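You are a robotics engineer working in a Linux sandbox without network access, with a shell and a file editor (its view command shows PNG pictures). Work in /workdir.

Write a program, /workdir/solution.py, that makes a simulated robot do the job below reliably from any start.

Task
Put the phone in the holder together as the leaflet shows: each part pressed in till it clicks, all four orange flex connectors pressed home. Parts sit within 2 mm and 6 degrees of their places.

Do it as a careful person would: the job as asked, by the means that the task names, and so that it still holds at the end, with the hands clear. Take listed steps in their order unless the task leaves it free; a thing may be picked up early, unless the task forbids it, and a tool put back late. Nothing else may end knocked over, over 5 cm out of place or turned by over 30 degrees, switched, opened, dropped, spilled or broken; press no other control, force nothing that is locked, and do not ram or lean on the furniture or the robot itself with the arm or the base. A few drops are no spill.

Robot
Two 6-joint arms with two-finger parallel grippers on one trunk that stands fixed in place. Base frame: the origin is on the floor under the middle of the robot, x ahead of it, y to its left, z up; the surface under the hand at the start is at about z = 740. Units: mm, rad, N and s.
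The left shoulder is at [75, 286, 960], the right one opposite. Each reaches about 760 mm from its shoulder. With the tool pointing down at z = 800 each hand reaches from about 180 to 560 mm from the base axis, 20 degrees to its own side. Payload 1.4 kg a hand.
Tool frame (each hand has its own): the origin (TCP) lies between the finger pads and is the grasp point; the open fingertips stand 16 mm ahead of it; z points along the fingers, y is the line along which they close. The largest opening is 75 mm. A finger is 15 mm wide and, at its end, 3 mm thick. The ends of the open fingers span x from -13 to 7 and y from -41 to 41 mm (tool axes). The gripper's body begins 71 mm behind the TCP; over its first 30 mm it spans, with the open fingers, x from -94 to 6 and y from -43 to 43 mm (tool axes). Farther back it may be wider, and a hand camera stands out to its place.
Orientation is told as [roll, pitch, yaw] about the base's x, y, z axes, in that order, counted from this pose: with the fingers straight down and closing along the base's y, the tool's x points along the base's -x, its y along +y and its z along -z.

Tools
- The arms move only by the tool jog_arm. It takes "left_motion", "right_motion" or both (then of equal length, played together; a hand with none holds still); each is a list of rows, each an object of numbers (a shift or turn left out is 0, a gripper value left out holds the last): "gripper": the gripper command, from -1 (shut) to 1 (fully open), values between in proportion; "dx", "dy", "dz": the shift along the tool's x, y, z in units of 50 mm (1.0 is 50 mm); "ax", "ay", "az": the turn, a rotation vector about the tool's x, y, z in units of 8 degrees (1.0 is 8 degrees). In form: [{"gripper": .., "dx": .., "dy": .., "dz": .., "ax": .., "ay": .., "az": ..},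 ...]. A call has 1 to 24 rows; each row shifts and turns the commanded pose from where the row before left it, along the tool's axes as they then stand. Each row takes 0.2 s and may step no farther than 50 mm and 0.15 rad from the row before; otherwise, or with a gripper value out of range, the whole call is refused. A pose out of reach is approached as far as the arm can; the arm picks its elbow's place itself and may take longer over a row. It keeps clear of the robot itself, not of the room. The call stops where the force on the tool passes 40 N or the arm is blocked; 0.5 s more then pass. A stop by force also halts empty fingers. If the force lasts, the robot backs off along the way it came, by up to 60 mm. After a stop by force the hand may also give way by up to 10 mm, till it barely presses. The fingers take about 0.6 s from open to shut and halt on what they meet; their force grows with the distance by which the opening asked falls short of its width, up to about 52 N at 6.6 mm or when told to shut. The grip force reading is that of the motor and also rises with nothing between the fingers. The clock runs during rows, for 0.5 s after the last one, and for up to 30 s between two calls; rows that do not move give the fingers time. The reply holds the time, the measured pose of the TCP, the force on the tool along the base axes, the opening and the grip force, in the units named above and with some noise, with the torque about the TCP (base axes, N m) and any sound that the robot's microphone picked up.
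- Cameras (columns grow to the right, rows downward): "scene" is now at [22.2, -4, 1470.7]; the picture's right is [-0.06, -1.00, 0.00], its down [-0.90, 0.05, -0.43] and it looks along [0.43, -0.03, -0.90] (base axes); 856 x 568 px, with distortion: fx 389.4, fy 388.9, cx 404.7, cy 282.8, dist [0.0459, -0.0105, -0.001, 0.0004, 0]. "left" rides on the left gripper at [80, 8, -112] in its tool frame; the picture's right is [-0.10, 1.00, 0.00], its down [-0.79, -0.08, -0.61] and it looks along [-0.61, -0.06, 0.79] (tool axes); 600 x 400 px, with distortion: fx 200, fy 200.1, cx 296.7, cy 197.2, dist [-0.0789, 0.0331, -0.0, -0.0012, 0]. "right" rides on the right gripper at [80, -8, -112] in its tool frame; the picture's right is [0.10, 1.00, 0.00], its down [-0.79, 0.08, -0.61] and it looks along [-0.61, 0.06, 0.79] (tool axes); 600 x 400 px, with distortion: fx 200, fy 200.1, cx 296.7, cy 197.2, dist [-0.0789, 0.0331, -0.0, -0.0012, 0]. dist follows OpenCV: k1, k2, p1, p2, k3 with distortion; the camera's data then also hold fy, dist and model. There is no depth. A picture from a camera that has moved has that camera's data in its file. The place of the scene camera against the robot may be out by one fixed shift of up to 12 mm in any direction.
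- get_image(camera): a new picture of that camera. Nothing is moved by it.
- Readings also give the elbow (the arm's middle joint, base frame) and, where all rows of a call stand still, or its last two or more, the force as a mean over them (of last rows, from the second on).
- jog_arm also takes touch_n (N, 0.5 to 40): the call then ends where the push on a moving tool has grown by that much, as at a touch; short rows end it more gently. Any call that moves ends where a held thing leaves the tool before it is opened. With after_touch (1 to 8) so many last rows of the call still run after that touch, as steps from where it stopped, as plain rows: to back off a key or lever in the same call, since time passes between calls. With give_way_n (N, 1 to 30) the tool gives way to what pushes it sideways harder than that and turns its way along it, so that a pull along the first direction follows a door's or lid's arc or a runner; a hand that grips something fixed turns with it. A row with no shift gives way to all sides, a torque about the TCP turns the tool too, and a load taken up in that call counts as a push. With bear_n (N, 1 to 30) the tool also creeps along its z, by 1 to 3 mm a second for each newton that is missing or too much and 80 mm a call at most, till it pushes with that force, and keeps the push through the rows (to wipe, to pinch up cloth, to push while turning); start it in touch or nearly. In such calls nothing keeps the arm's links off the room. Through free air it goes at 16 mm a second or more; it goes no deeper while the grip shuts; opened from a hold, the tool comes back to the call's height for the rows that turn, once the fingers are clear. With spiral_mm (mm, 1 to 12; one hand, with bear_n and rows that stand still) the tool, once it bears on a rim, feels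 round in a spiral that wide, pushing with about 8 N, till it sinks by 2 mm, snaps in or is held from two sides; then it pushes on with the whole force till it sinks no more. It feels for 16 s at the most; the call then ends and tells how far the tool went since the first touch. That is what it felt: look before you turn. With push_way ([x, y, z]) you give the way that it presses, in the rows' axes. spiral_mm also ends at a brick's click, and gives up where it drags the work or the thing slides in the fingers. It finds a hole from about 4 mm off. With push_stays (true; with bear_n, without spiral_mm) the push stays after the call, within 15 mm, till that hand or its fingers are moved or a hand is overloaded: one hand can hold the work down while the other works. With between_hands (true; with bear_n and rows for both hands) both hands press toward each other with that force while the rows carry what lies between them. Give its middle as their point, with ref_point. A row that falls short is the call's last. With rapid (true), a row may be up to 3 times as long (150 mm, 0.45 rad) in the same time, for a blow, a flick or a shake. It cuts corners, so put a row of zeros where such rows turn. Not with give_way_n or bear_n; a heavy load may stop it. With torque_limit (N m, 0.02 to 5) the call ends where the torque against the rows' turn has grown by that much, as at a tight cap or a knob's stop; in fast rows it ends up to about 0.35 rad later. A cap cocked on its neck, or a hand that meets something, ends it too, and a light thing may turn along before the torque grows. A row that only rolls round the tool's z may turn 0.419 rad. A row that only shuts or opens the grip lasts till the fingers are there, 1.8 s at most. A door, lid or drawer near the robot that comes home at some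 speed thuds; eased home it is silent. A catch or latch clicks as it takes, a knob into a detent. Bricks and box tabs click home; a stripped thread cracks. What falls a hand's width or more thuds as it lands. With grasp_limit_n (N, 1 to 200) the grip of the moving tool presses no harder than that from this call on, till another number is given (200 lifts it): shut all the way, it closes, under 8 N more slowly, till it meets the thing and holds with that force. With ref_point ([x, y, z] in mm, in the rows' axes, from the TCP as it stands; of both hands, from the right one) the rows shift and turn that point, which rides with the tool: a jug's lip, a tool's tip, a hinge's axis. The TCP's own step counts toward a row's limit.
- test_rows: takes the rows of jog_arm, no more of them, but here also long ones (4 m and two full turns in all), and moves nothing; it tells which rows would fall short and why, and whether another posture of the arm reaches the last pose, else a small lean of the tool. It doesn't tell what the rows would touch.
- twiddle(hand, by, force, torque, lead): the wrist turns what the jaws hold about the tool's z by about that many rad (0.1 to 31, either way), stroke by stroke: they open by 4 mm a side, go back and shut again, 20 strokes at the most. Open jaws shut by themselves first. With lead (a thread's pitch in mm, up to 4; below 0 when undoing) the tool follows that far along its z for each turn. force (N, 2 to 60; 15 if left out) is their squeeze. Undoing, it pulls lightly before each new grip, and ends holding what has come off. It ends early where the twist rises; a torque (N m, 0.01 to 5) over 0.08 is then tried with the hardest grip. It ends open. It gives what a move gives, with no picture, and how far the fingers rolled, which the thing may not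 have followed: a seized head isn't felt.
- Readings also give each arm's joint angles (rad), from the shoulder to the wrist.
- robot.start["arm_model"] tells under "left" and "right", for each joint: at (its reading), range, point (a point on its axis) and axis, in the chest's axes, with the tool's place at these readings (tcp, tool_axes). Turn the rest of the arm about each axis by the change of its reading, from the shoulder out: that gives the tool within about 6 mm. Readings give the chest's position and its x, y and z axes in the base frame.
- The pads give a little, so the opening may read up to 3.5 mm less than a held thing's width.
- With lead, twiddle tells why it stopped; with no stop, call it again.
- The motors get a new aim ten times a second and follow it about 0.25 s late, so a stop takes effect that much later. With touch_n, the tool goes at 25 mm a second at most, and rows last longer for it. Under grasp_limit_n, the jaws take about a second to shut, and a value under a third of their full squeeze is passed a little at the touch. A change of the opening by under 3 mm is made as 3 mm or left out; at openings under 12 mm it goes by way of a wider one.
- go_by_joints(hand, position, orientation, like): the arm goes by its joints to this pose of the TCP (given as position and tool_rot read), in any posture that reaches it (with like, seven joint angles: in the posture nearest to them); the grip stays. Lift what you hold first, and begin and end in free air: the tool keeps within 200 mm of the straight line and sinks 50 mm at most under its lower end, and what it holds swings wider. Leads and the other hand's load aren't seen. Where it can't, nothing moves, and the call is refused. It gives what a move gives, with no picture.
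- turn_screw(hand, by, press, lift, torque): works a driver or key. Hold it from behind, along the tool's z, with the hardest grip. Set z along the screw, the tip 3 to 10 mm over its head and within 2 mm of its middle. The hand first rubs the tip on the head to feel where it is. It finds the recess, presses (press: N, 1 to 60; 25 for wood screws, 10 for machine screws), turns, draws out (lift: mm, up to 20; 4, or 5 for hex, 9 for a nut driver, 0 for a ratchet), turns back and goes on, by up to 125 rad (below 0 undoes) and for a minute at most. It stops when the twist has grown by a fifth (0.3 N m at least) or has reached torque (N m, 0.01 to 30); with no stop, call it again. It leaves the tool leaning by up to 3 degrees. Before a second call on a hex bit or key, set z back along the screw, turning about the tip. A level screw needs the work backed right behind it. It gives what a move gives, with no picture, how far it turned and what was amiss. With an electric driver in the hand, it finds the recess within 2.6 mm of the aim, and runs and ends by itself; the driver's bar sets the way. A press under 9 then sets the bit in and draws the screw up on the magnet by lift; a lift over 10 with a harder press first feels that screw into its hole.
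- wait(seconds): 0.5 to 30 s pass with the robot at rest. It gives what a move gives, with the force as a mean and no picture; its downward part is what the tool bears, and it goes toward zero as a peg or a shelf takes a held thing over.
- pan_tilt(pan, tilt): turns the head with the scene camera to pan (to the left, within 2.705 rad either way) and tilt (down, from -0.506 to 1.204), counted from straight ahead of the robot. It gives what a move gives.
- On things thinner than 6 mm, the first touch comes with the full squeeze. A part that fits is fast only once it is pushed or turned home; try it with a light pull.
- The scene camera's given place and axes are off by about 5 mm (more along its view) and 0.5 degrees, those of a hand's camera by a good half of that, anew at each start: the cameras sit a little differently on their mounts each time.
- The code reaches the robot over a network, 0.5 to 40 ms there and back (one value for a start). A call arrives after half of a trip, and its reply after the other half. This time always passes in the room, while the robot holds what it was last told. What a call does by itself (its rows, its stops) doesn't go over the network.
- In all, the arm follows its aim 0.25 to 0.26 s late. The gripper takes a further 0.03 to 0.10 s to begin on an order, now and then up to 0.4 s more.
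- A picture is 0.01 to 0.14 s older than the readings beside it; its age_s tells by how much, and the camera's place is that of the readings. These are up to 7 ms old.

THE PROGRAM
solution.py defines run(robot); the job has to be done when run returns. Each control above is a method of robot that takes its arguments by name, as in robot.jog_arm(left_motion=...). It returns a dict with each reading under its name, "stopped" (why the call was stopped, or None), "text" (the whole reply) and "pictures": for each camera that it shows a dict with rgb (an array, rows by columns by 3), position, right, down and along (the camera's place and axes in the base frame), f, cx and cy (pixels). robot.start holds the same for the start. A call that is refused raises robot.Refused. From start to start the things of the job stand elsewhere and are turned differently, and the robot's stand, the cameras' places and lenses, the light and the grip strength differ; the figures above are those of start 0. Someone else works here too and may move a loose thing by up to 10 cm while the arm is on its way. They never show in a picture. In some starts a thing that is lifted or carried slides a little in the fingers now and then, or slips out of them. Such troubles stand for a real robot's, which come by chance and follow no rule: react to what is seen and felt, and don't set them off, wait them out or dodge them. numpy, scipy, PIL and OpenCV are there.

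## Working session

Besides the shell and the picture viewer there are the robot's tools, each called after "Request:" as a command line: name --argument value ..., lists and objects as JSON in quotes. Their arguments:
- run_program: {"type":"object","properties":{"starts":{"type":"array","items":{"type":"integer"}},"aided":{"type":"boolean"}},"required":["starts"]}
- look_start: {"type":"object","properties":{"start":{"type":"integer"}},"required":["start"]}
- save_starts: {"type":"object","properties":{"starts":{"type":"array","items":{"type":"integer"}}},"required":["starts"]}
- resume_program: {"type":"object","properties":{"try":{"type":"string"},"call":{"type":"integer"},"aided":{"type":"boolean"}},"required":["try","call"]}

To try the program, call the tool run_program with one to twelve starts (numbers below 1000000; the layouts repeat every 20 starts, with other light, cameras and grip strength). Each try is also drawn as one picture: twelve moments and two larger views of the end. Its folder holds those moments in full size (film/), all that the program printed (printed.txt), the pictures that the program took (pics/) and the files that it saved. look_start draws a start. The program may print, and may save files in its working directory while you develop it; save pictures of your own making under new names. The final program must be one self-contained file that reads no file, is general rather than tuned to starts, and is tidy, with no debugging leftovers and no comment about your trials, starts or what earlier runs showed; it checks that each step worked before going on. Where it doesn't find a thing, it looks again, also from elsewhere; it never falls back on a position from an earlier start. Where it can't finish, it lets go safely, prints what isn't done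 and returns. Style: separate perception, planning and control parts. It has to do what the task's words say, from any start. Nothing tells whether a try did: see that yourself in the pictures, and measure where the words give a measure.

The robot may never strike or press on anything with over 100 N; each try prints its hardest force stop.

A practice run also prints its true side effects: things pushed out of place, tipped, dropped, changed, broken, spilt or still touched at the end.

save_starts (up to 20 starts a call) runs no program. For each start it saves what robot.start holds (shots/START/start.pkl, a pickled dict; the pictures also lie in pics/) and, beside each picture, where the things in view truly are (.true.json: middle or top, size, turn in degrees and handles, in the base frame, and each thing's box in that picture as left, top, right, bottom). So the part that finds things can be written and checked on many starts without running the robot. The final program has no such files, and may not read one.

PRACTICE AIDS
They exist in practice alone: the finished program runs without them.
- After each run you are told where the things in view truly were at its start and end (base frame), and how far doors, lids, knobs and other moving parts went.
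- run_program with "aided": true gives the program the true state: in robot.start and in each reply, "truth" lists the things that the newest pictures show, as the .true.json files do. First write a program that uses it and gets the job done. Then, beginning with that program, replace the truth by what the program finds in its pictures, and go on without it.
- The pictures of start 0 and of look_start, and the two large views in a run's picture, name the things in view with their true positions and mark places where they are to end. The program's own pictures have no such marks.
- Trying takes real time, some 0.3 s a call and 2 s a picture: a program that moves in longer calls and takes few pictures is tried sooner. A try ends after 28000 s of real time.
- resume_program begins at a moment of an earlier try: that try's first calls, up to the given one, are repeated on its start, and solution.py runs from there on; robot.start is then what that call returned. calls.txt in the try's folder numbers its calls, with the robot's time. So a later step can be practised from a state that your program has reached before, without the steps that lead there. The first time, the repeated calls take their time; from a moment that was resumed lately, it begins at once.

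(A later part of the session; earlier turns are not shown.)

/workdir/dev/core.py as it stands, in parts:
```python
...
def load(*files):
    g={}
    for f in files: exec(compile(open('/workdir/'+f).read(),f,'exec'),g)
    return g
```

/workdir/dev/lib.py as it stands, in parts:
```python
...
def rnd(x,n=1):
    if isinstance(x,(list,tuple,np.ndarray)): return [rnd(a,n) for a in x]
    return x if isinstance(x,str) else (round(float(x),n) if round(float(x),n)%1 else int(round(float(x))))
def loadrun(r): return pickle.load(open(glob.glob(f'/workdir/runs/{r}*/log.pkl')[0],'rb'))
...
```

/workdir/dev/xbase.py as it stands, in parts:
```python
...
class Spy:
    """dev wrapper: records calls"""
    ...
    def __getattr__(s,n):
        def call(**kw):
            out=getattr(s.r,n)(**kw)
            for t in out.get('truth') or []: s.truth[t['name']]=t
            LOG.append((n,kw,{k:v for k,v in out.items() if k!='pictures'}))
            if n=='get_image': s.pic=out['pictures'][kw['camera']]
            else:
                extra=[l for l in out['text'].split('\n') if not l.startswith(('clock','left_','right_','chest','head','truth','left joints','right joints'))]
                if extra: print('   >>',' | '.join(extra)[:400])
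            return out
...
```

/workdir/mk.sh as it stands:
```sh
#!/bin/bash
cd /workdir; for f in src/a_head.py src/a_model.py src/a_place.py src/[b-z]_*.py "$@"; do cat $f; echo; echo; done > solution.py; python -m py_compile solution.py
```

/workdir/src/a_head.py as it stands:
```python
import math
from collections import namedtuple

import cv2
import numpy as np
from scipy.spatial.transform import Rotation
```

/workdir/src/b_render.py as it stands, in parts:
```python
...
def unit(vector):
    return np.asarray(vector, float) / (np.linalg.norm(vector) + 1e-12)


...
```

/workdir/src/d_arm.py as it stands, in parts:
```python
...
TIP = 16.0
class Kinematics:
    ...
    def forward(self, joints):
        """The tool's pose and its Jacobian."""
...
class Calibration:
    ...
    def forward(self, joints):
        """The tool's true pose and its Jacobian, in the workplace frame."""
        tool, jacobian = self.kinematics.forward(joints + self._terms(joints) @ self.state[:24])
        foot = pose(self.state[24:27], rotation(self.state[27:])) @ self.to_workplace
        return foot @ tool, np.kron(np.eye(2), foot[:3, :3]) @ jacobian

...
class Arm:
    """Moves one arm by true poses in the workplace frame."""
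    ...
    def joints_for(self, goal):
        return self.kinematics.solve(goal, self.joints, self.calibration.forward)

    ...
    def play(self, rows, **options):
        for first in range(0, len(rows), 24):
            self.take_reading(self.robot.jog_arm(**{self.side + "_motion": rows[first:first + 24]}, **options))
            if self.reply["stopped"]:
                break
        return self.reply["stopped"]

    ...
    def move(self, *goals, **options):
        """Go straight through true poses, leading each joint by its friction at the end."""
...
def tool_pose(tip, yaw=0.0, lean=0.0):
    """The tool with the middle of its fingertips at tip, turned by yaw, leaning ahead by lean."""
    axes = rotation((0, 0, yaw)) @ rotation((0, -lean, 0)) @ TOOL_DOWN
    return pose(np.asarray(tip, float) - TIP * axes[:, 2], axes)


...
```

View /workdir/start0/pics/000_scene.png

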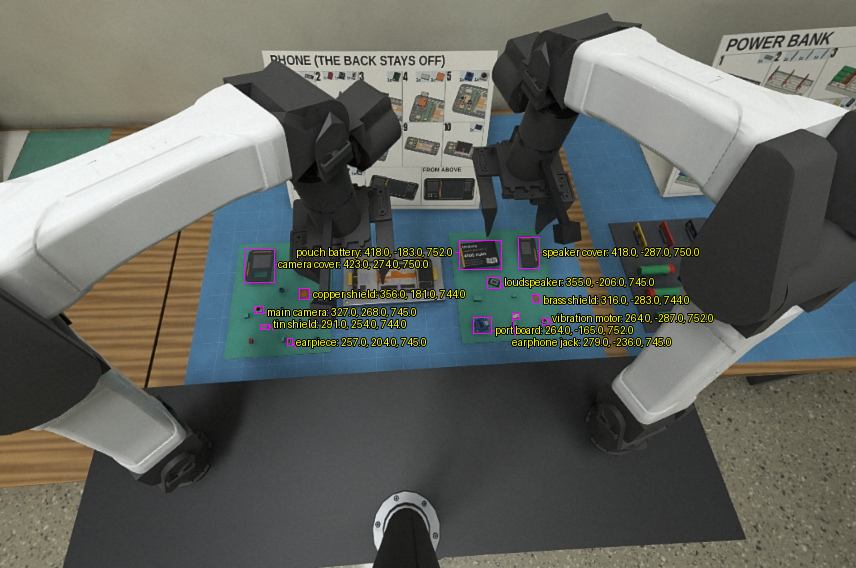

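```bash
cd /workdir; ls runs; ls runs/010_start6 runs/010_start6/pics | head -60; ls shots/0 shots/0/pics; cat runs/010_start6/printed.txt | head -70
```

```text
002_start1
003_start4
004_start6
005_start6
006_start6
007_start6
008_start6
009_start0
009_start3
009_start6
009_start9
010_start6
011_start0
011_start6
runs/010_start6:
calls.txt
film
film.png
log.pkl
pics
printed.txt
solution.py

runs/010_start6/pics:
000_left.json
000_left.png
000_right.json
000_right.png
000_scene.json
000_scene.png
005_left.json
005_left.png
007_left.json
007_left.png
010_left.json
010_left.png
013_left.json
013_left.png
024_left.json
024_left.png
027_left.json
027_left.png
030_left.json
030_left.png
041_left.json
041_left.png
052_left.json
052_left.png
059_left.json
059_left.png
083_left.json
083_left.png
086_left.json
086_left.png
090_left.json
090_left.png
096_left.json
096_left.png
099_left.json
099_left.png
102_left.json
102_left.png
113_left.json
113_left.png
124_left.json
124_left.png
131_left.json
131_left.png
155_left.json
155_left.png
158_left.json
158_left.png
162_left.json
162_left.png
shots/0:
pics
start.pkl

shots/0/pics:
000_left.json
000_left.png
000_left.true.json
000_right.json
000_right.png
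000_right.true.json
000_scene.json
000_scene.png
000_scene.true.json
   >> left joints allow a turn about the tool's z of: [2.094, -2.269]
   >> right joints allow a turn about the tool's z of: [2.269, -2.094]
   >> left joints allow a turn about the tool's z of: [2.443, -1.745]
first [6.3, 5.1, 5.9, 2.9, 6.9, -2.4]
   >> left joints allow a turn about the tool's z of: [1.745, -1.396]
   >> left joints allow a turn about the tool's z of: [2.269, -1.396]
   >> left joints allow a turn about the tool's z of: [2.269, -1.396]
mount [-1.27, -2.95, 1.4, 0.2, -0.81, -0.53] 0.6
===== light sensor
   >> left joints allow a turn about the tool's z of: [1.571, -2.618]
part ([-114.71, 274.75, 10.0], 4.4) truth ([-115.0, 275.0, 10.0], 5.0)
   >> left joints allow a turn about the tool's z of: [1.571, -2.443]
   >> left joints allow a turn about the tool's z of: [1.571, -2.443]
   >> left joints allow a turn about the tool's z of: [1.571, -2.618]
   >> left joints allow a turn about the tool's z of: [1.571, -2.443]
   >> left joints allow a turn about the tool's z of: [1.745, -2.443]
   >> left joints allow a turn about the tool's z of: [1.745, -2.443]
   >> left joints allow a turn about the tool's z of: [1.745, -2.443]
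   >> left joints allow a turn about the tool's z of: [1.745, -2.443]
   >> left joints allow a turn about the tool's z of: [1.745, -2.443]
   settle 7 [-0.0, -0.5, -0.31] [3.0, 0.0, -7.0]
part ([-114.47, 274.71, 10.0], 5.3)
at tip [-114.64, 274.91, 11.0] F [1.6, 1.0, -1.8] w 16.0 0.1
   >> left joints allow a turn about the tool's z of: [1.745, -2.443]
   >> left joints allow a turn about the tool's z of: [1.745, -2.443]
shut tip [-114.46, 274.77, 10.93] F [0.0, 0.0, -0.2] w 5.7 14.3
part ([-113.61, 275.02, 10.0], 3.8) hold [-1.5, -0.0, 16.86]
   >> left joints allow a turn about the tool's z of: [2.443, -1.745]
above tip [-21.72, 76.57, 26.14] F [0.2, -1.3, 2.4] w 5.7 13.6
part ([-20.08, 76.31, 24.27], -0.4) hold [-2.34, -0.04, 16.85]
   >> left joints allow a turn about the tool's z of: [2.443, -1.745]
   >> left joints allow a turn about the tool's z of: [2.443, -1.745]
   >> left joints allow a turn about the tool's z of: [2.443, -1.745]
   >> left joints allow a turn about the tool's z of: [2.443, -1.745]
   >> left joints allow a turn about the tool's z of: [2.443, -1.745]
   >> left joints allow a turn about the tool's z of: [2.443, -1.745]
   >> left joints allow a turn about the tool's z of: [2.443, -1.745]
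   >> left joints allow a turn about the tool's z of: [2.443, -1.745]
   >> left joints allow a turn about the tool's z of: [2.443, -1.745]
   settle 7 [-0.98, -0.48, -0.57] [2.0, 9.0, 3.0]
part ([-17.37, 75.66, 20.41], -0.1) surprise [0.27, -0.38, -0.06, -0.08, -0.39, -0.02]
near tip [-19.72, 75.67, 21.25] F [6.3, -1.4, 6.1] w 5.7 13.8
   >> left joints allow a turn about the tool's z of: [2.443, -1.745]
down tip [-19.84, 75.88, 21.05] F [4.7, -2.2, 10.0] w 5.7 13.7
   >> left joints allow a turn about the tool's z of: [2.443, -1.745]
down tip [-19.74, 76.02, 20.64] F [4.9, -2.1, 12.5] w 5.7 13.3
   >> left joints allow a turn about the tool's z of: [2.443, -1.745]
down tip [-19.83, 75.74, 20.35] F [1.1, -0.4, 14.9] w 5.7 13.5
   >> left joints allow a turn about the tool's z of: [2.443, -1.745]
down tip [-20.13, 75.6, 19.97] F [1.2, -1.2, 17.4] w 5.7 13.7
   >> left joints allow a turn about the tool's z of: [2.443, -1.745]
down tip [-20.04, 76.15, 19.32] F [-0.4, -0.6, 22.2] w 5.7 13.5
   >> left joints allow a turn about the tool's z of: [2.443, -1.745]
down tip [-22.36, 76.07, 18.12] F [0.6, 0.4, 25.9] w 5.7 14.5
   >> left joints allow a turn about the tool's z of: [2.443, -1.745]
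down tip [-23.39, 76.83, 16.85] F [2.3, -0.9, 27.9] w 5.7 13.6
   >> left joints allow a turn about the tool's z of: [2.443, -1.745]
down tip [-24.58, 76.57, 15.11] F [3.6, -1.1, 30.5] w 5.7 13.6
   >> left joints allow a turn about the tool's z of: [2.443, -1.745]
down tip [-24.89, 76.93, 14.37] F [6.3, -1.2, 36.4] w 5.7 13.9
part ([-16.77, 75.58, 20.05], -0.0) surprise [2.55, -0.61, 4.9, -0.68, -3.0, 0.13]
down tip [-20.04, 75.66, 20.87] F [6.3, -1.2, 36.4] w 5.7 13.9
   >> left joints allow a turn about the tool's z of: [2.443, -1.745]
   >> left joints allow a turn about the tool's z of: [2.443, -1.745]
open tip [-14.79, 74.24, 27.9] F [0.1, -0.3, -0.5] w 8.7 0.1
   >> left joints allow a turn about the tool's z of: [2.443, -1.745]
   >> left joints allow a turn about the tool's z of: [2.443, -1.745]
   >> left joints allow a turn about the tool's z of: [2.443, -1.745]
part ([-18.61, 75.99, 16.8], 1.1) seat (-19, 75.75) {'name': 'light sensor', 'centre': [356.0, 226.0, 760.0], 'size': [6.0, 9.0, 3.0], 'yaw': -89.0, 'tilt': 0, 'foot_top_z': [758.0, 762.0]}
   >> left joints allow a turn about the tool's z of: [2.443, -1.745]
```

```bash
cd /workdir/dev; cat > j1.py <<'E'
from lib import *
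S=pickle.load(open('/workdir/shots/6/start.pkl','rb'))
class R: start=S
for side in ('left','right'):
    a=Arm(R,side); sg=1 if side=='left' else -1
    print(rnd(a.kinematics.limits,2)); print(rnd(a.kinematics.points)); 
    for p,yaw,lean in (((260,250),0,0),((376,150),0,0),((376,0),0,0),((476,0),0,0.2),((476,0),1.57,0),((476,0),-1.57,0),((526,34),0,0.5),((520,280),0,0)):
        g=tool_pose((p[0],p[1]*sg,20),yaw*sg,lean); q,m=a.joints_for(g)
        J=a.calibration.forward(q)[1]; J[:3]+=np.cross(J[3:].T,TIP*g[:3,2]).T
        r=unit([p[0]-60,sg*(p[1]-300),0]); t=np.cross([0,0,1],r)
        print(side,p,yaw,lean,rnd(q,2),rnd(m),'rad',rnd(r@J[:3],0),'tan',rnd(t@J[:3],0),'z',rnd(J[2],0))
E
python j1.py; python - <<'E'
import json
for k in (0,1,6):
    d=json.load(open(f'/workdir/shots/{k}/pics/000_scene.true.json'))
    d=d if isinstance(d,list) else d.get('things',d)
    for t in d:
        if any(w in t['name'] for w in('leaf','hold','frame','phone','stand','mat')): print(k,t)
E
```

```text
[[-2.58, -1.54, 0.03, -1.54, 0.03, -2.06], [3.02, 2.06, 3.05, 1.54, 3.11, 2.06]]
[[60.2, 299.9, 919.2], [80.2, 299, 960.1], [132, 296.6, 1218.9], [383.7, 284.9, 1206.8], [423.9, 283.1, 1133.2], [384.8, 285.2, 1097.5]]
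left (260, 250) 0 0 [0.2, 0.28, 2.43, 0.43, 1.57, 0.2] 0 rad [0, -200, -454, -256, -8, 11] tan [-206, -9, -20, -11, 182, -43] z [0, -186, -114, 43, -9, 0]
left (376, 150) 0 0 [0.39, 0.68, 1.76, 0.7, 1.57, 0.39] 0 rad [0, -200, -405, -256, -9, 19] tan [-350, -10, -20, -12, 182, -40] z [0, -329, -163, 41, -17, 0]
left (376, 0) 0 0 [0.69, 0.95, 1.25, 0.94, 1.57, 0.69] 0 rad [0, -200, -352, -256, -12, 30] tan [-436, -13, -23, -17, 182, -32] z [0, -415, -199, 34, -28, 0]
left (476, 0) 0 0.2 [0.62, 1.13, 0.88, 0.96, 1.69, 0.61] 0 rad [0, -200, -312, -260, -1, 26] tan [-513, -2, -2, -2, 184, -36] z [0, -493, -253, -6, -4, 0]
left (476, 0) 1.57 0 [0.55, 1.04, 1.08, 1.02, 1.57, 2.06] 9.7 rad [-1, -200, -332, -256, -13, 37] tan [-510, -15, -24, -19, 182, 23] z [0, -489, -261, -21, -39, 0]
left (476, 0) -1.57 0 [0.69, 1.41, 0.34, 1.39, 1.57, -0.88] 28.1 rad [0, -200, -242, -256, 12, -36] tan [-506, 13, 16, 17, 182, -26] z [0, -485, -224, 28, 34, 0]
left (526, 34) 0 0.5 [0.57, 0.95, 1.29, 0.47, 1.83, 0.51] 0 rad [0, -200, -353, -248, -2, 22] tan [-536, 10, 17, 12, 182, -38] z [0, -516, -301, -72, 24, 0]
left (520, 280) 0 0 [0.04, 1.13, 0.91, 1.1, 1.57, 0.04] 0 rad [0, -200, -313, -256, -1, 2] tan [-460, -1, -1, -1, 182, -44] z [0, -440, -202, 44, -2, 0]
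[[-2.58, -1.54, 0.03, -1.54, 0.03, -2.06], [3.02, 2.06, 3.05, 1.54, 3.11, 2.06]]
[[60, -300.1, 919.2], [73.3, -285.1, 960.1], [149.3, -199.9, 1198.1], [316.9, -11.6, 1206.8], [343.5, 18.2, 1133], [317.2, -11, 1097.5]]
right (260, 250) 0 0 [0.2, 0.28, 2.43, 0.43, 1.57, 0.2] 0 rad [0, -200, -454, -256, -8, 11] tan [206, 8, 19, 11, -182, 43] z [0, -186, -114, 43, -9, 0]
right (376, 150) 0 0 [0.4, 0.68, 1.76, 0.7, 1.57, 0.4] 0 rad [0, -200, -405, -256, -9, 19] tan [350, 10, 19, 12, -182, 40] z [0, -329, -163, 41, -17, 0]
right (376, 0) 0 0 [0.7, 0.95, 1.25, 0.94, 1.57, 0.69] 0 rad [0, -200, -352, -256, -12, 30] tan [436, 13, 23, 17, -182, 32] z [0, -415, -199, 34, -28, 0]
right (476, 0) 0 0.2 [0.62, 1.14, 0.88, 0.96, 1.69, 0.61] 0 rad [0, -200, -311, -260, -1, 26] tan [513, 2, 2, 2, -184, 36] z [0, -493, -254, -6, -4, 0]
right (476, 0) 1.57 0 [0.55, 1.04, 1.08, 1.02, 1.57, 2.06] 9.7 rad [-2, -200, -332, -256, -13, 37] tan [511, 15, 24, 19, -182, -23] z [0, -489, -261, -21, -39, 0]
right (476, 0) -1.57 0 [0.69, 1.41, 0.35, 1.38, 1.57, -0.88] 26 rad [0, -200, -243, -256, 12, -36] tan [506, -13, -16, -17, -182, 26] z [0, -485, -224, 28, 34, 0]
right (526, 34) 0 0.5 [0.57, 0.95, 1.29, 0.47, 1.83, 0.51] 0 rad [0, -200, -353, -248, -2, 22] tan [537, -10, -17, -12, -182, 38] z [0, -516, -301, -72, 24, 0]
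right (520, 280) 0 0 [0.04, 1.13, 0.91, 1.1, 1.57, 0.04] 0 rad [0, -200, -313, -256, -1, 2] tan [460, 1, 1, 1, -182, 44] z [0, -440, -202, 44, -2, 0]
0 {'name': 'earphone jack', 'centre': [279.0, -236.0, 745.0], 'size': [12.0, 6.0, 4.0], 'yaw': -69.0, 'tilt': 0, 'foot_top_z': [743.0, 747.0], 'box': [512, 313, 519, 319]}
1 {'name': 'earphone jack', 'centre': [415.0, -141.0, 745.0], 'size': [12.0, 6.0, 4.0], 'yaw': -104.0, 'tilt': 0, 'foot_top_z': [743.0, 747.0], 'box': [502, 288, 509, 293]}
6 {'name': 'earphone jack', 'centre': [346.0, -134.0, 745.0], 'size': [12.0, 6.0, 4.0], 'yaw': -82.0, 'tilt': 0, 'foot_top_z': [743.0, 747.0], 'box': [519, 315, 526, 319]}
```

```bash
cd /workdir; cat > dev/e10.py <<'E'
def run(robot):
    robot=Spy(robot); OUT=[]
    import builtins; pr=builtins.print
    D=np.array([9,12,8,-22,20,20])/1000
    rng=np.random.default_rng(1)
    A={s:Arm(robot,s) for s in('left','right')}
    for s,a in A.items(): a.move(tool_pose((280,330 if s=='left' else -330,200)))
    try:
      for s,a in A.items():
        sg=1 if s=='left' else -1
        for p,yaw,lean in (((280,250),0,0),((376,100),0,0),((400,0),1.2,0),((470,60),0,0.3)):
            q,m=a.joints_for(tool_pose((p[0],p[1]*sg,70),yaw*sg,lean))
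            for var,(n,rest,scale) in enumerate(((1,1,1),(3,1,1),(3,1,0.7),(5,0,1))):
                for rep in range(3):
                    qq=q+rng.normal(0,0.003,6)
                    far=qq+rng.normal(0,0.03,6)*[1,.3,.3,1,1,1]
                    way=[far,qq-D*scale,qq-D*scale]+[qq-D*scale*(1-(k+1)/n) for k in range(n)]
                    a.run(way,rest=rest); r1=qq-a.joints
                    if rep==0: a.play([{}]*3)
                    OUT.append((s,p,var,rep,r1,qq-a.joints,qq))
        a.move(tool_pose((280,330*sg,200)))
    finally: pickle.dump(OUT,open('log.pkl','wb'))
E
sed -i "s/l.startswith(('clock'/l.strip().startswith(('clock'/" dev/xbase.py; sed -i "s/if extra: print/extra=[l for l in extra if 'joints allow' not in l]\n                if extra: print/" dev/xbase.py; ./mk.sh dev/xbase.py dev/e10.py
```

```text
(no output)
```

Request:
run_program --starts '[6,23]' --aided true

```text
start 6: the program ran to its end; ended at 232 s after 132 calls; force stops 0; side effects: none; picture: runs/012_start6/film.png
truly, at the start (base frame, mm): selfie camera middle [261.0, 305.0, 752.0], turned -82.0 degrees; earpiece middle [264.0, 396.0, 745.0], turned -96.0 degrees; light sensor middle [261.0, 425.0, 752.0], turned -85.0 degrees; logic board middle [421.0, 320.0, 751.0], turned -94.0 degrees; copper shield middle [312.0, 304.0, 751.0], turned -83.0 degrees; tin shield middle [331.0, 423.0, 744.0], turned -83.0 degrees; main camera middle [355.0, 318.0, 745.0], turned -89.0 degrees; wide-angle camera middle [364.0, 375.0, 752.0], turned -95.0 degrees; port board middle [264.0, -13.0, 752.0], turned -85.0 degrees; brass shield middle [306.0, -59.0, 744.0], turned -95.0 degrees; vibration motor middle [264.0, -137.0, 752.0], turned -90.0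 degrees; loudspeaker middle [360.0, -50.0, 745.0], turned -104.0 degrees; earphone jack middle [346.0, -134.0, 745.0], turned -82.0 degrees; pouch battery middle [418.0, -33.0, 752.0], turned -87.0 degrees; camera cover middle [434.0, 425.0, 750.0], turned -90.0 degrees; speaker cover middle [418.0, -137.0, 750.0], turned -94.0 degrees
truly, at the end (base frame, mm): selfie camera middle [261.0, 305.0, 752.0], turned -82.0 degrees; earpiece middle [264.0, 396.0, 745.0], turned -96.0 degrees; light sensor middle [261.0, 425.0, 752.0], turned -85.0 degrees; logic board middle [421.0, 320.0, 751.0], turned -94.0 degrees; copper shield middle [312.0, 304.0, 751.0], turned -83.0 degrees; tin shield middle [331.0, 423.0, 744.0], turned -83.0 degrees; main camera middle [355.0, 318.0, 745.0], turned -89.0 degrees; wide-angle camera middle [364.0, 375.0, 752.0], turned -95.0 degrees; port board middle [264.0, -13.0, 752.0], turned -85.0 degrees; brass shield middle [306.0, -59.0, 744.0], turned -95.0 degrees; vibration motor middle [264.0, -137.0, 752.0], turned -90.0 degrees; loudspeaker middle [360.0, -50.0, 745.0], turned -104.0 degrees; earphone jack middle [346.0, -134.0, 745.0], turned -82.0 degrees; pouch battery middle [418.0, -33.0, 752.0], turned -87.0 degrees; camera cover middle [434.0, 425.0, 750.0], turned -90.0 degrees; speaker cover middle [418.0, -137.0, 750.0], turned -94.0 degrees

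start 23: the program ran to its end; ended at 233 s after 132 calls; force stops 0; side effects: none; picture: runs/012_start23/film.png
truly, at the start (base frame, mm): selfie camera middle [261.0, 255.0, 752.0], turned -82.0 degrees; earpiece middle [259.0, 287.0, 745.0], turned -76.0 degrees; light sensor middle [261.0, 375.0, 752.0], turned -85.0 degrees; logic board middle [417.0, 270.0, 751.0], turned -99.0 degrees; copper shield middle [308.0, 276.0, 744.0], turned -71.0 degrees; tin shield middle [311.0, 376.0, 744.0], turned -83.0 degrees; main camera middle [447.0, 322.0, 745.0], turned -83.0 degrees; wide-angle camera middle [364.0, 325.0, 752.0], turned -95.0 degrees; port board middle [270.0, -64.0, 752.0], turned -84.0 degrees; brass shield middle [310.0, -93.0, 744.0], turned -119.0 degrees; vibration motor middle [264.0, -187.0, 752.0], turned -90.0 degrees; loudspeaker middle [356.0, -104.0, 745.0], turned -92.0 degrees; earphone jack middle [266.0, -114.0, 745.0], turned -79.0 degrees; pouch battery middle [418.0, -83.0, 752.0], turned -87.0 degrees; camera cover middle [420.0, 375.0, 750.0], turned -84.0 degrees; speaker cover middle [331.0, -188.0, 744.0], turned -95.0 degrees
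truly, at the end (base frame, mm): selfie camera middle [261.0, 255.0, 752.0], turned -82.0 degrees; earpiece middle [259.0, 287.0, 745.0], turned -76.0 degrees; light sensor middle [261.0, 375.0, 752.0], turned -85.0 degrees; logic board middle [417.0, 270.0, 751.0], turned -99.0 degrees; copper shield middle [308.0, 276.0, 744.0], turned -71.0 degrees; tin shield middle [311.0, 376.0, 744.0], turned -83.0 degrees; main camera middle [447.0, 322.0, 745.0], turned -83.0 degrees; wide-angle camera middle [364.0, 325.0, 752.0], turned -95.0 degrees; port board middle [270.0, -64.0, 752.0], turned -84.0 degrees; brass shield middle [310.0, -93.0, 744.0], turned -119.0 degrees; vibration motor middle [264.0, -187.0, 752.0], turned -90.0 degrees; loudspeaker middle [356.0, -104.0, 745.0], turned -92.0 degrees; earphone jack middle [266.0, -114.0, 745.0], turned -79.0 degrees; pouch battery middle [418.0, -83.0, 752.0], turned -87.0 degrees; camera cover middle [420.0, 375.0, 750.0], turned -84.0 degrees; speaker cover middle [331.0, -188.0, 744.0], turned -95.0 degrees
```

```bash
cd /workdir/dev; cat > an12.py <<'E'
from lib import *
for r in ('012_start6','012_start23'):
    O=loadrun(r); print(r)
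    for k in range(0,len(O),12):
        G=O[k:k+12]; s=f"{G[0][0][0]} {G[0][1]}"
        for var in range(4):
            R=np.array([g[4] for g in G if g[2]==var])*1000; creep=[(g[5]-g[4])*1000 for g in G if g[2]==var][0]
            print(s,var,'mean',rnd(R.mean(0)),'range',rnd(np.ptp(R,axis=0)),'creep',rnd(creep))
E
python an12.py
```

```text
012_start6
l (280, 250) 0 mean [3.7, 3.3, 1.8, -7.7, 5.2, 11.8] range [3.2, 6.7, 6.6, 4.6, 1.2, 9.7] creep [0, 0, 0, 0, 0, 0]
l (280, 250) 1 mean [2, 5.9, 0.1, -8.9, 8.2, 9.8] range [3.2, 3.7, 5.5, 4.1, 0.7, 1.3] creep [-0.1, 0.3, -0.4, 0.1, 0, -0.1]
l (280, 250) 2 mean [0.1, 6.6, -0.6, -7.6, 4.3, 9.3] range [5, 2.3, 2.1, 2.8, 2.2, 4.2] creep [-0.1, 0.3, -0.4, 0.1, 0, -0.1]
l (280, 250) 3 mean [4.4, 5.3, 0.6, -9.8, 9, 7.1] range [1.8, 0.5, 5.3, 5.4, 4.1, 1.9] creep [-0.1, -0.7, 0.9, -0.4, -1, -0.1]
l (376, 100) 0 mean [2.9, 3.6, 2.9, -10.6, 7.5, 7] range [1, 7.4, 6.7, 4.8, 4, 1] creep [-0.1, -0.6, 0.6, 0, 0, -0.1]
l (376, 100) 1 mean [4, 2.5, 2.6, -9.8, 9.9, 10.6] range [2.3, 4.1, 6.6, 5.2, 4.5, 1.2] creep [-0.5, 1.7, -3.3, 3.4, -0.9, -0.5]
l (376, 100) 2 mean [3.4, 3.8, -2.5, -4.2, 9.2, 7] range [0.4, 5, 13, 12.9, 1.5, 5.2] creep [-0.3, 0.1, -0.2, 0.1, 0, -0.3]
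l (376, 100) 3 mean [3.7, 6.6, -5.3, -4.7, 10.1, 6.9] range [1.4, 4.9, 8.6, 7.5, 5.8, 6.8] creep [0.3, -2.9, 0.9, -0.2, -2.2, -1.7]
l (400, 0) 0 mean [2.9, 6.4, -2.4, -5.3, 6.8, 4] range [3, 0.6, 2.7, 7.1, 6.7, 6.2] creep [0.6, -0.3, 0.1, 0.2, 0, 0.6]
l (400, 0) 1 mean [3.6, 6.9, -2.9, -4.1, 7.7, 3.5] range [0.3, 2.6, 4.8, 6.4, 2, 2.6] creep [-0.1, -1.4, 1.6, -0.2, 0, -0.1]
l (400, 0) 2 mean [3.2, 4.1, 1.6, -10.5, 6.8, 8.8] range [0.2, 2.5, 1.3, 5.9, 1.5, 8.9] creep [-2, 3.1, -10.8, 9.8, -0.5, -14]
l (400, 0) 3 mean [2.1, 4.6, -3.6, -5.6, 6.3, 4.3] range [2.8, 4.1, 2.1, 5.2, 3.4, 3.5] creep [-0.2, -1, 1.8, -1.2, -1.9, -1.2]
l (470, 60) 0 mean [3.2, 5.3, -2.4, -4.2, 7.3, 0.4] range [1.5, 1.6, 6.7, 1.6, 0.4, 4.2] creep [-0.3, 0, -0.4, 0.4, -0.1, -0.3]
l (470, 60) 1 mean [3.3, 5.1, -3.2, -8, 8.5, 3.7] range [1.1, 3.3, 7.3, 10.2, 5.1, 3.1] creep [-0.6, 0.9, -2.3, 3.8, 0.1, -2.1]
l (470, 60) 2 mean [4.2, 1.8, 0.6, -4.8, 7.3, 3.2] range [2.3, 2.3, 8, 10.8, 3.3, 1.8] creep [0.3, 0.6, -1.6, 0.9, 0.1, 0.3]
l (470, 60) 3 mean [4.8, 2.1, 0.4, -8.2, 8.9, 5.3] range [1.4, 2, 3.4, 0.9, 3.2, 1.9] creep [-0.7, 2.2, -8.7, 12.2, -4.2, -1.7]
r (280, 250) 0 mean [2.5, 2.4, 2.9, -11, 7.2, 10.3] range [3.5, 10.6, 9.3, 7.6, 6.9, 6.8] creep [0.1, -0.6, 0.2, 0.4, 0, 0.1]
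r (280, 250) 1 mean [1.3, 3.5, 1.7, -9.9, 8.5, 8.4] range [0.7, 2.3, 5.3, 7.7, 5, 2.2] creep [-0.1, 0.3, -0.4, 0.1, 0, -0.1]
r (280, 250) 2 mean [1, 1.6, 2.3, -8, 7.1, 3.3] range [4.6, 1.1, 5.3, 3.2, 4.8, 5] creep [0.1, -0.3, 0.4, -0.1, 0, 0.1]
r (280, 250) 3 mean [2.5, 3.5, 1.8, -9.9, 9, 7.5] range [4.9, 2, 1.4, 1.7, 6.2, 5.1] creep [-0.4, -0.2, -1.8, 4, -0.3, -0.4]
r (376, 100) 0 mean [4.5, 4.6, -1.6, -5.8, 8.5, 12.6] range [2.1, 1, 6, 5.7, 5.6, 2.8] creep [-0.1, 0.1, -0.7, 0.5, 0, -2.1]
r (376, 100) 1 mean [4, 4, 1.7, -8.1, 9.6, 10.5] range [0.9, 5.4, 6.8, 8.7, 1.5, 7.8] creep [-0.2, -0.3, 0.1, 0.2, 0, -0.2]
r (376, 100) 2 mean [3.7, -0.9, 4.4, -7.8, 9.2, 10.3] range [3.8, 1.7, 3.9, 2.5, 2.9, 13.9] creep [-0.1, 0.1, -0.7, 0.5, 0, -0.1]
r (376, 100) 3 mean [5.3, 2.8, 2.6, -9.4, 11.6, 7.3] range [2.4, 3.4, 5.8, 3.6, 0.7, 2.6] creep [-1.3, 1.2, -2.5, 1.3, 0, -1.3]
r (400, 0) 0 mean [4.4, 3.4, -1.3, -5.4, 7.5, 8.4] range [2.7, 4.6, 8.5, 5.8, 2.4, 5.9] creep [-0.2, -0.8, 1.4, -0.6, 0, -0.2]
r (400, 0) 1 mean [5.3, 2, 3.6, -9.2, 9.1, 9.7] range [0, 1.6, 6.8, 4.2, 6.1, 12.1] creep [0.3, -0.4, -0.2, 0.6, 0, 0.3]
r (400, 0) 2 mean [4.9, -1, 4.9, -11.9, 8.4, 1.1] range [3.3, 0.6, 4.2, 4.3, 4.7, 2.5] creep [-1.1, -0.5, 0.1, 1.4, -0.3, 0.9]
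r (400, 0) 3 mean [2.5, 1.5, 3.1, -10.5, 8.1, 7.8] range [1.5, 4.5, 6.5, 6.5, 2.5, 4] creep [0.3, -0.8, 0.9, -0.2, 0, 0.3]
r (470, 60) 0 mean [3.5, 1.8, 3.2, -10.4, 9.6, 5.1] range [3.3, 1.9, 2.1, 4.7, 7.1, 8] creep [-0.5, -0.8, 0.4, 1.1, -0.6, -0.4]
r (470, 60) 1 mean [4.1, -1.4, 7.5, -13.5, 9.6, 5.5] range [0.9, 2.6, 4.7, 2.5, 1.9, 8.4] creep [0, 0, 0, 0, 0, 0]
r (470, 60) 2 mean [3.4, -2.6, 5.5, -12.8, 5.8, 4.8] range [2.5, 3.2, 1.4, 5, 8.9, 3.2] creep [1.7, 1.3, -1.8, 3.5, 1.2, 2.1]
r (470, 60) 3 mean [5.7, -1.2, 4.2, -11.2, 11.6, 4.1] range [0.3, 2.1, 1.8, 2.5, 1.3, 3.6] creep [-0.6, -0.3, 0, 0.8, -1, 1.5]
012_start23
l (280, 250) 0 mean [1.3, 0.9, 2.7, -8, 4.5, 9.5] range [3.8, 3.5, 4, 1.8, 4.4, 2.8] creep [-0.2, 1.6, -2, 2.4, -0.4, -0.2]
l (280, 250) 1 mean [-2.4, 3.9, -1.4, -5.4, 4.8, 4.8] range [2.8, 5, 3.7, 5.3, 3.5, 3.6] creep [0.4, -0.2, -0.3, 0.4, 0, 0.4]
l (280, 250) 2 mean [0.3, 5.4, 0.6, -9.6, 7, 9.2] range [4.8, 1.1, 1.3, 1.9, 7.4, 6.8] creep [0, -0.3, -0.2, 0.4, 0, 0]
l (280, 250) 3 mean [1.6, 6, 0.2, -8.9, 7.8, 7] range [1.5, 4.7, 8, 6.9, 2.8, 1.7] creep [0.1, -0.7, 0.8, -0.2, 0, 0.1]
l (376, 100) 0 mean [0.6, 1.7, 5.1, -9.2, 7.3, 4.3] range [6.1, 0.2, 4.8, 2.6, 4.1, 4.4] creep [0.2, 0, -0.5, 0.4, 0, 0.2]
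l (376, 100) 1 mean [0.7, 3.6, 1.1, -9.5, 6.5, 6.3] range [2.5, 3.2, 4.1, 4.9, 4.5, 3.2] creep [0.1, -0.5, 0.4, 0.1, 0, 0.1]
l (376, 100) 2 mean [3.2, 1.3, -0.2, -5.2, 9.8, 6.2] range [0.9, 3.2, 10, 8.7, 1.1, 5.8] creep [-0.1, 0.2, -0.7, 0.5, 0, -0.1]
l (376, 100) 3 mean [2.1, 2.7, 1.7, -9.7, 7.4, 6.6] range [2.2, 0.7, 2.4, 1.2, 5.1, 8.5] creep [0.1, -0.5, 0.4, 0.1, 0, 0.1]
l (400, 0) 0 mean [3.9, 6.1, -1.1, -7.5, 8.1, 5] range [3.2, 5.5, 4.5, 1.8, 6.8, 10.3] creep [-0.3, 0.4, -1.6, 2.1, -0.2, -0.3]
l (400, 0) 1 mean [1.9, 3.2, 0.4, -7.2, 4.8, 5.5] range [2.1, 7.4, 15, 11.2, 0.8, 4] creep [0.6, -0.3, 0.1, 0.2, 0, 0.6]
l (400, 0) 2 mean [2.3, 3.5, 2, -9.6, 5.6, 5.9] range [2, 7.5, 12.1, 14.5, 2.5, 13.8] creep [0, -0.1, -0.2, 0.3, 0, 0]
l (400, 0) 3 mean [2.9, 5.1, -3.6, -4.5, 9.4, 5.8] range [1.2, 5.3, 14.2, 14.2, 1, 3.6] creep [-0.1, -0.8, 0.6, 0.2, 0, -0.1]
l (470, 60) 0 mean [2.2, 3.2, -3.8, -7, 6.6, -0.5] range [0.6, 6.3, 11.1, 1.7, 0.9, 8.8] creep [0.6, -0.4, 1.6, 1.6, 0.9, 1]
l (470, 60) 1 mean [3.3, 3.2, 2.4, -11, 8.9, 4.8] range [2, 5.3, 4.7, 4.1, 6.2, 4.9] creep [0.1, -0.5, 0.4, 0.1, 0, 0.1]
l (470, 60) 2 mean [2.5, 2.6, 2.4, -5.5, 6.4, -1.7] range [1.1, 1.7, 5.1, 5.1, 3.2, 8.3] creep [0, -0.1, -0.2, 0.3, 0, 0]
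l (470, 60) 3 mean [4.2, 1.6, 0.2, -8, 10.6, 6.2] range [2.4, 6.3, 7.9, 8.7, 2.2, 11.6] creep [0, -0.3, -0.4, 0.6, 0, 0]
r (280, 250) 0 mean [2.7, 3.9, 2.4, -8.8, 6.3, 8.8] range [1.2, 9.4, 10.5, 5.7, 5.1, 0.9] creep [0.2, -0.9, 0.4, 1.5, -0.2, 0.2]
r (280, 250) 1 mean [2.1, 3.9, -1.1, -3.7, 8.8, 7.5] range [2.9, 3.1, 1, 0.6, 6.4, 4.3] creep [0, 0, 0, 0, 0, 0]
r (280, 250) 2 mean [2, 1.4, 2.2, -4.5, 7.9, 4.6] range [4.3, 2.7, 8.6, 8.1, 10.7, 3.9] creep [1.4, -3.4, 5.9, -3.2, 2.1, 1.3]
r (280, 250) 3 mean [2.1, 3.1, 0.2, -7.3, 10.6, 7.5] range [3.3, 7.2, 4.7, 2.5, 4.3, 3.6] creep [0.7, -3.3, 0.6, 0.7, 0.4, -2.3]
r (376, 100) 0 mean [3.1, 6.5, -0.2, -7.8, 6.7, 6.9] range [1.8, 2.9, 5, 3.6, 2.8, 5.3] creep [-0.3, -1.1, 0.2, 0, -1.7, -2.3]
r (376, 100) 1 mean [3.3, 4.5, 1.1, -7.1, 9.1, 8.5] range [2.7, 1.7, 1.4, 2, 0.4, 7.2] creep [0.1, -0.7, 0.5, -0.7, 0.5, 0.1]
r (376, 100) 2 mean [3.7, 1.8, 1, -5.1, 11.6, 4.3] range [2.1, 1.8, 8.5, 5.9, 2.8, 6.4] creep [0, 0, 0, 0, 0, 0]
r (376, 100) 3 mean [4.3, 2.2, 1.9, -7.2, 10.4, 6.6] range [1.4, 1.7, 2.9, 2.2, 1.8, 3.1] creep [0, -0.2, -0.2, 0.3, 0, 0]
r (400, 0) 0 mean [3.2, -0.2, 7, -8.7, 6.5, 6.2] range [2, 3.7, 6.4, 11, 3.6, 3.7] creep [0.1, -0.3, 0.6, -0.2, 0, 0.1]
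r (400, 0) 1 mean [4.7, 3.9, 0.3, -5.4, 9.2, 7.8] range [2.3, 4, 3.6, 3.1, 9.7, 2.1] creep [-0.8, 0.9, -0.4, 0.9, -2.4, -0.9]
r (400, 0) 2 mean [4, 6.5, -5.3, -5, 8.7, 3.8] range [3.3, 2, 2.3, 5.5, 6.2, 2.8] creep [-0.2, -0.2, 0.4, -0.2, 0, -0.2]
r (400, 0) 3 mean [2.9, 3.9, -0.7, -6.3, 7.3, 4.6] range [2, 2.2, 2.6, 1.1, 3.7, 2.6] creep [-0.2, 0.5, -1.3, 0.8, 0, -2.2]
r (470, 60) 0 mean [4.4, 1.3, 3.3, -8, 9.1, 4.1] range [1.3, 5.3, 8.9, 7.3, 3.6, 2.9] creep [0, -0.7, -0.9, 1.6, 0, 0]
r (470, 60) 1 mean [4.8, 1.9, -1.5, -6.4, 7.3, 3.8] range [1.5, 1.5, 2.6, 1, 4.5, 1.6] creep [-0.6, 1.3, -2.9, 3.3, -1.1, -0.3]
r (470, 60) 2 mean [5, 3.3, 2.2, -10.3, 5.8, 4.9] range [4.7, 4.2, 8.4, 9.9, 8, 6.6] creep [-0.1, 0.2, -0.8, 0.6, 0, -0.1]
r (470, 60) 3 mean [6.2, 2.2, -0.5, -8.2, 10.7, 9.3] range [0.4, 5, 11.3, 7.1, 2.3, 3.1] creep [-0.2, -0.2, -0.1, 1.2, -0.5, 0]
```

```bash
cd /workdir/dev; cat > an12.py <<'E'
from lib import *
for r,st in (('012_start6',6),('012_start23',3)):
    S=pickle.load(open(f'/workdir/shots/{st}/start.pkl','rb'))
    class R: start=S
    O=loadrun(r); print(r); V={}
    for k in range(0,len(O),12):
        G=O[k:k+12]; a=Arm(R,G[0][0]); 
        g,J=a.calibration.forward(G[0][6]); J[:3]+=np.cross(J[3:].T,TIP*g[:3,2]).T
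        for var in range(4):
            E=np.array([J@x[4] for x in G if x[2]==var]); V.setdefault(var,[]).append(E.var(0,ddof=1))
        if k<36:
            for x in G: print(x[2],rnd(J@x[4]*[1,1,1,1e3,1e3,1e3]),rnd(x[4]*1000))
    for var in V: print(var,rnd(np.sqrt(np.mean(V[var],0))*[1,1,1,1e3,1e3,1e3],2))
E
python an12.py
```

```text
012_start6
0 [0.2, -1, -2, 4.5, -3, 12.3] [5, 3.8, 4.3, -10.3, 5, 17.3]
0 [0.5, -0.3, -0.8, 5, -5.2, 3.3] [4.3, -0.4, 3.3, -7.1, 5.9, 7.6]
0 [1.5, -0.3, -1.2, 4.3, -2.5, 8.8] [1.8, 6.3, -2.3, -5.7, 4.7, 10.6]
1 [1.9, 0.2, -1.6, 7.6, -4.5, 6.5] [2.6, 7.1, -1.7, -8.4, 8.3, 9.1]
1 [1.6, 0, -1.5, 7.3, -3.3, 6.7] [3.2, 7, -1.8, -7.1, 7.8, 9.9]
1 [1.1, 0.9, -1.8, 7.6, -5.6, 10.4] [0, 3.5, 3.7, -11.2, 8.5, 10.4]
2 [0.8, 0.8, -1.5, 4.9, -1.3, 12] [-1.8, 5.1, 0.6, -6.1, 5.1, 10.1]
2 [1.5, -1, -1.7, 2.3, -3.2, 7.8] [3.2, 7.3, -1.1, -8.8, 2.9, 11]
2 [1.7, 0.6, -1.7, 4.5, -2.8, 8] [-1.2, 7.4, -1.4, -7.9, 4.9, 6.8]
3 [1.1, 0.4, -1.6, 9.1, -3.9, 2.3] [3.8, 5.1, 0.6, -7.9, 9.6, 6.1]
3 [2.1, 0, -1.3, 9.7, -6.4, 2.4] [5.5, 5.6, -2, -8.1, 10.7, 8]
3 [1.3, -0.2, -2.2, 5.6, -6.1, 3.4] [3.8, 5.1, 3.3, -13.3, 6.6, 7.2]
0 [1.3, -0.6, -3.1, 7.3, -6.1, 4] [3.6, 7.8, -1.1, -8.5, 9.4, 7.5]
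0 [1.3, -1.1, -2.3, 1.4, -8.5, 3.8] [2.8, 2.5, 4, -13.3, 5.4, 6.6]
0 [0.6, -0.1, -1.8, 4.7, -7.2, 4.3] [2.5, 0.5, 5.7, -10.1, 7.7, 6.8]
1 [0.9, -0.5, -2, 6.1, -9.8, 7.1] [3.7, 0.7, 5.8, -12, 10.1, 10.8]
1 [1.3, -0.9, -1.9, 7.7, -11, 4.6] [5.3, 2.1, 2.6, -10.6, 12, 9.9]
1 [1.2, -0.9, -2, 5.2, -6.2, 8.1] [2.9, 4.8, -0.7, -6.9, 7.5, 11]
2 [1.4, -0.6, -0.8, 7.5, -3.9, 1.6] [3.2, 6.4, -8.3, 2.2, 8.4, 4.8]
2 [1.8, -1.1, -0.8, 5.8, -8.5, 6.4] [3.6, 3.5, -4, -4.1, 9.2, 10]
2 [0.9, -0.2, -2, 6.4, -8.8, 2.9] [3.5, 1.4, 4.7, -10.7, 9.9, 6.4]
3 [1.9, -0.8, -1.8, 8.8, -10.3, 6.5] [4.4, 4.4, -1.7, -7.4, 12.7, 10.9]
3 [2.7, -1, -0.3, 7.3, -9, 2.1] [3.4, 6, -10.4, 0.1, 10.8, 5.6]
3 [1.5, -0.9, -3, 5.5, -4.4, 1.1] [3.1, 9.4, -3.7, -6.9, 7, 4.1]
0 [1.4, -1, -2.5, 0.6, -4.9, 0.5] [1.3, 6.4, -1.1, -8.9, 3.4, 1.8]
0 [0.9, -0.7, -2.4, 7.3, -7.1, -2.1] [4.3, 6.1, -2.3, -5.3, 10.1, 2.2]
0 [0.7, -0.7, -2.2, 6.2, -3.2, 4.8] [3.3, 6.7, -3.8, -1.8, 6.9, 8]
1 [0.5, -0.8, -2.3, 5.4, -5.1, -1.6] [3.8, 5.4, -1.2, -5.2, 7.3, 2.2]
1 [0.9, -0.6, -3.4, 7.1, -5.3, 1.3] [3.5, 8.1, -1.4, -6.8, 8.8, 4.8]
1 [0.7, -0.9, -1.9, 6, -3.4, -0.1] [3.7, 7.2, -6, -0.4, 6.9, 3.6]
2 [0.9, -1, -2.4, 3.7, -5.1, 9.6] [3.3, 4.6, 1.1, -7.8, 5.9, 12.8]
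2 [1.5, -1.2, -2.9, 2.3, -9.4, 0.7] [3.3, 5, 2.4, -13.7, 7.4, 4]
2 [1.7, -1.2, -1.6, 2, -9.3, 6.5] [3, 2.5, 1.2, -10.2, 7.1, 9.5]
3 [2.4, -1.3, -0.6, 1.2, -10.9, 3.9] [2.4, 2.4, -2.8, -7.8, 7.3, 6.2]
3 [1.2, -1, -1.2, 4.6, -6.5, -0.6] [3.3, 4.8, -4.9, -2.5, 7.5, 2.8]
3 [1.8, -0.6, -2.2, 1.6, -4.8, 3.4] [0.5, 6.6, -3, -6.5, 4.1, 3.9]
0 [0.63, 0.59, 0.54, 2.22, 3.02, 3.07]
1 [0.29, 0.43, 0.48, 1.95, 2.36, 3.32]
2 [0.52, 0.65, 0.61, 2.11, 2.36, 3.63]
3 [0.59, 0.29, 0.7, 1.92, 2.26, 2.03]
012_start23
0 [1.4, 0.8, -1, 6.5, -5, 12.3] [-1, 2.8, 0.6, -7.2, 7.4, 11.3]
0 [0.8, -0.5, -0.9, 2, -5.2, 6.3] [2.1, 0.4, 2.8, -7.9, 3, 8.5]
0 [0.4, -0.5, -1, 2.2, -5.5, 5.8] [2.9, -0.7, 4.7, -9, 3.2, 8.7]
1 [1.6, 0.6, -0.2, 3.6, -5.4, 8.5] [-1.7, 0.7, -1, -4.4, 4.5, 6.8]
1 [1.7, 1.1, -0.8, 6.4, -2.3, 5.7] [-1.5, 5.7, -3.4, -3.3, 6.7, 4.3]
1 [1.6, 1.1, -1.6, 2.6, -3.5, 7.4] [-4.2, 5.4, 0.3, -8.6, 3.2, 3.2]
2 [2.1, 1, -1.5, 4.9, -6.3, 8] [-2.2, 4.8, 0.4, -10.4, 6, 5.8]
2 [1.3, -0.1, -1.6, 3.3, -3.2, 8.8] [0.5, 5.9, 0.1, -8.5, 3.8, 9.3]
2 [1.3, 0.7, -1.9, 10.5, -4.9, 10] [2.6, 5.6, 1.4, -9.8, 11.2, 12.6]
3 [0.9, 0.6, -2.2, 8.1, -3.9, 4.3] [2.2, 5.7, 3, -10.9, 8.6, 6.5]
3 [1.4, 0.6, -1.8, 7.7, -6.4, 4.4] [1.9, 3.8, 2.7, -11.3, 8.7, 6.4]
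3 [2.1, 0.2, -1.2, 5.6, -2.1, 7.4] [0.7, 8.5, -5, -4.5, 5.9, 8.1]
0 [0.5, 1.6, -2.6, 4.4, -3, 4] [-2, 1.8, 7.6, -9.9, 5.3, 2]
0 [1.2, 0.7, -2.1, 4.5, -6.5, 4.8] [-0.2, 1.8, 4.8, -10.1, 7.1, 4.6]
0 [0.6, -0.4, -1.6, 6.7, -7.2, 2.3] [4.1, 1.6, 2.8, -7.5, 9.4, 6.4]
1 [1.9, -0.4, -1.8, 5.2, -9.8, 4.1] [2.3, 3.2, 0.7, -9.9, 9.3, 6.4]
1 [1.7, -0.1, -2, 1.7, -7.9, 4.6] [0.1, 2.3, 3.4, -11.7, 5.3, 4.7]
1 [1.5, -0.1, -2.2, 3.2, -4.1, 8.1] [-0.2, 5.5, -0.7, -6.8, 4.8, 7.9]
2 [1.5, -0.1, -1.3, 7.5, -7.9, 1.6] [2.9, 3.1, -1.2, -5, 10.4, 4.5]
2 [1.6, -0.8, 0.3, 5.9, -8.5, 0.4] [3.8, 1.2, -4.7, -1, 9.2, 4.2]
2 [0.8, -0.1, -1.5, 6.4, -8.8, 6.9] [3, -0.2, 5.3, -9.7, 9.9, 9.9]
3 [2.1, -0.8, -1.5, 5.8, -11.3, 8.5] [3.1, 2.4, 0.3, -9.7, 10.5, 11.6]
3 [1.5, -0.3, -2, 2.3, -7, 2.1] [1, 3.1, 2.2, -10.3, 5.4, 3.1]
3 [1, -0.4, -1.9, 3.5, -6.4, 3.1] [2.1, 2.6, 2.6, -9.1, 6.2, 5.2]
0 [0.8, -1.1, -2.1, 1.9, -4.4, 7.5] [2.7, 4, 1.1, -7.6, 4.1, 10.2]
0 [1.6, -0.4, -2.2, 6.2, -9.9, -3.1] [3, 4.8, -0.9, -8.3, 10.8, 0]
0 [0.6, -1.5, -3.6, 7.4, -5.8, -1.2] [5.9, 9.6, -3.4, -6.5, 9.3, 4.7]
1 [1.8, -0.8, -1.5, 2.2, -5, 2.5] [1.1, 6.3, -5.6, -3.5, 4.7, 3.6]
1 [0.5, -0.9, -1.9, 0.6, -8.2, 4.4] [3.3, -1.1, 9.4, -14.6, 5.2, 7.6]
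1 [1.3, -0.6, -1.4, 2.5, -4.2, 3.9] [1.3, 4.5, -2.7, -3.6, 4.5, 5.2]
2 [1, -0.8, -1.7, 3.1, -3.8, 5.6] [2.2, 4.8, -2.3, -3.7, 4.7, 7.8]
2 [1.5, -0.2, -2.1, 0.4, -11.8, -3.3] [1.4, -0.9, 9.8, -18.2, 7.2, -1.9]
2 [1, -1.4, -2.6, 2.9, -4.3, 8.5] [3.4, 6.5, -1.4, -6.9, 4.9, 11.9]
3 [1.5, -0.9, -1.7, 5.4, -8.2, 3.8] [3.5, 4.3, -2.1, -5.8, 9.2, 7.4]
3 [1.9, -0.9, -1.1, 7.2, -5.4, 3.4] [2.9, 8.2, -11.5, 3.2, 9, 6.3]
3 [1.7, -0.3, -2.2, 4.8, -10.3, 1.4] [2.4, 2.8, 2.6, -11, 10, 3.8]
0 [0.76, 0.74, 0.38, 2.46, 2.52, 3.06]
1 [0.32, 0.33, 0.46, 2.56, 2.09, 1.75]
2 [0.59, 0.68, 0.56, 3.11, 2.54, 3.64]
3 [0.5, 0.35, 0.56, 2.02, 2.36, 2.59]
```

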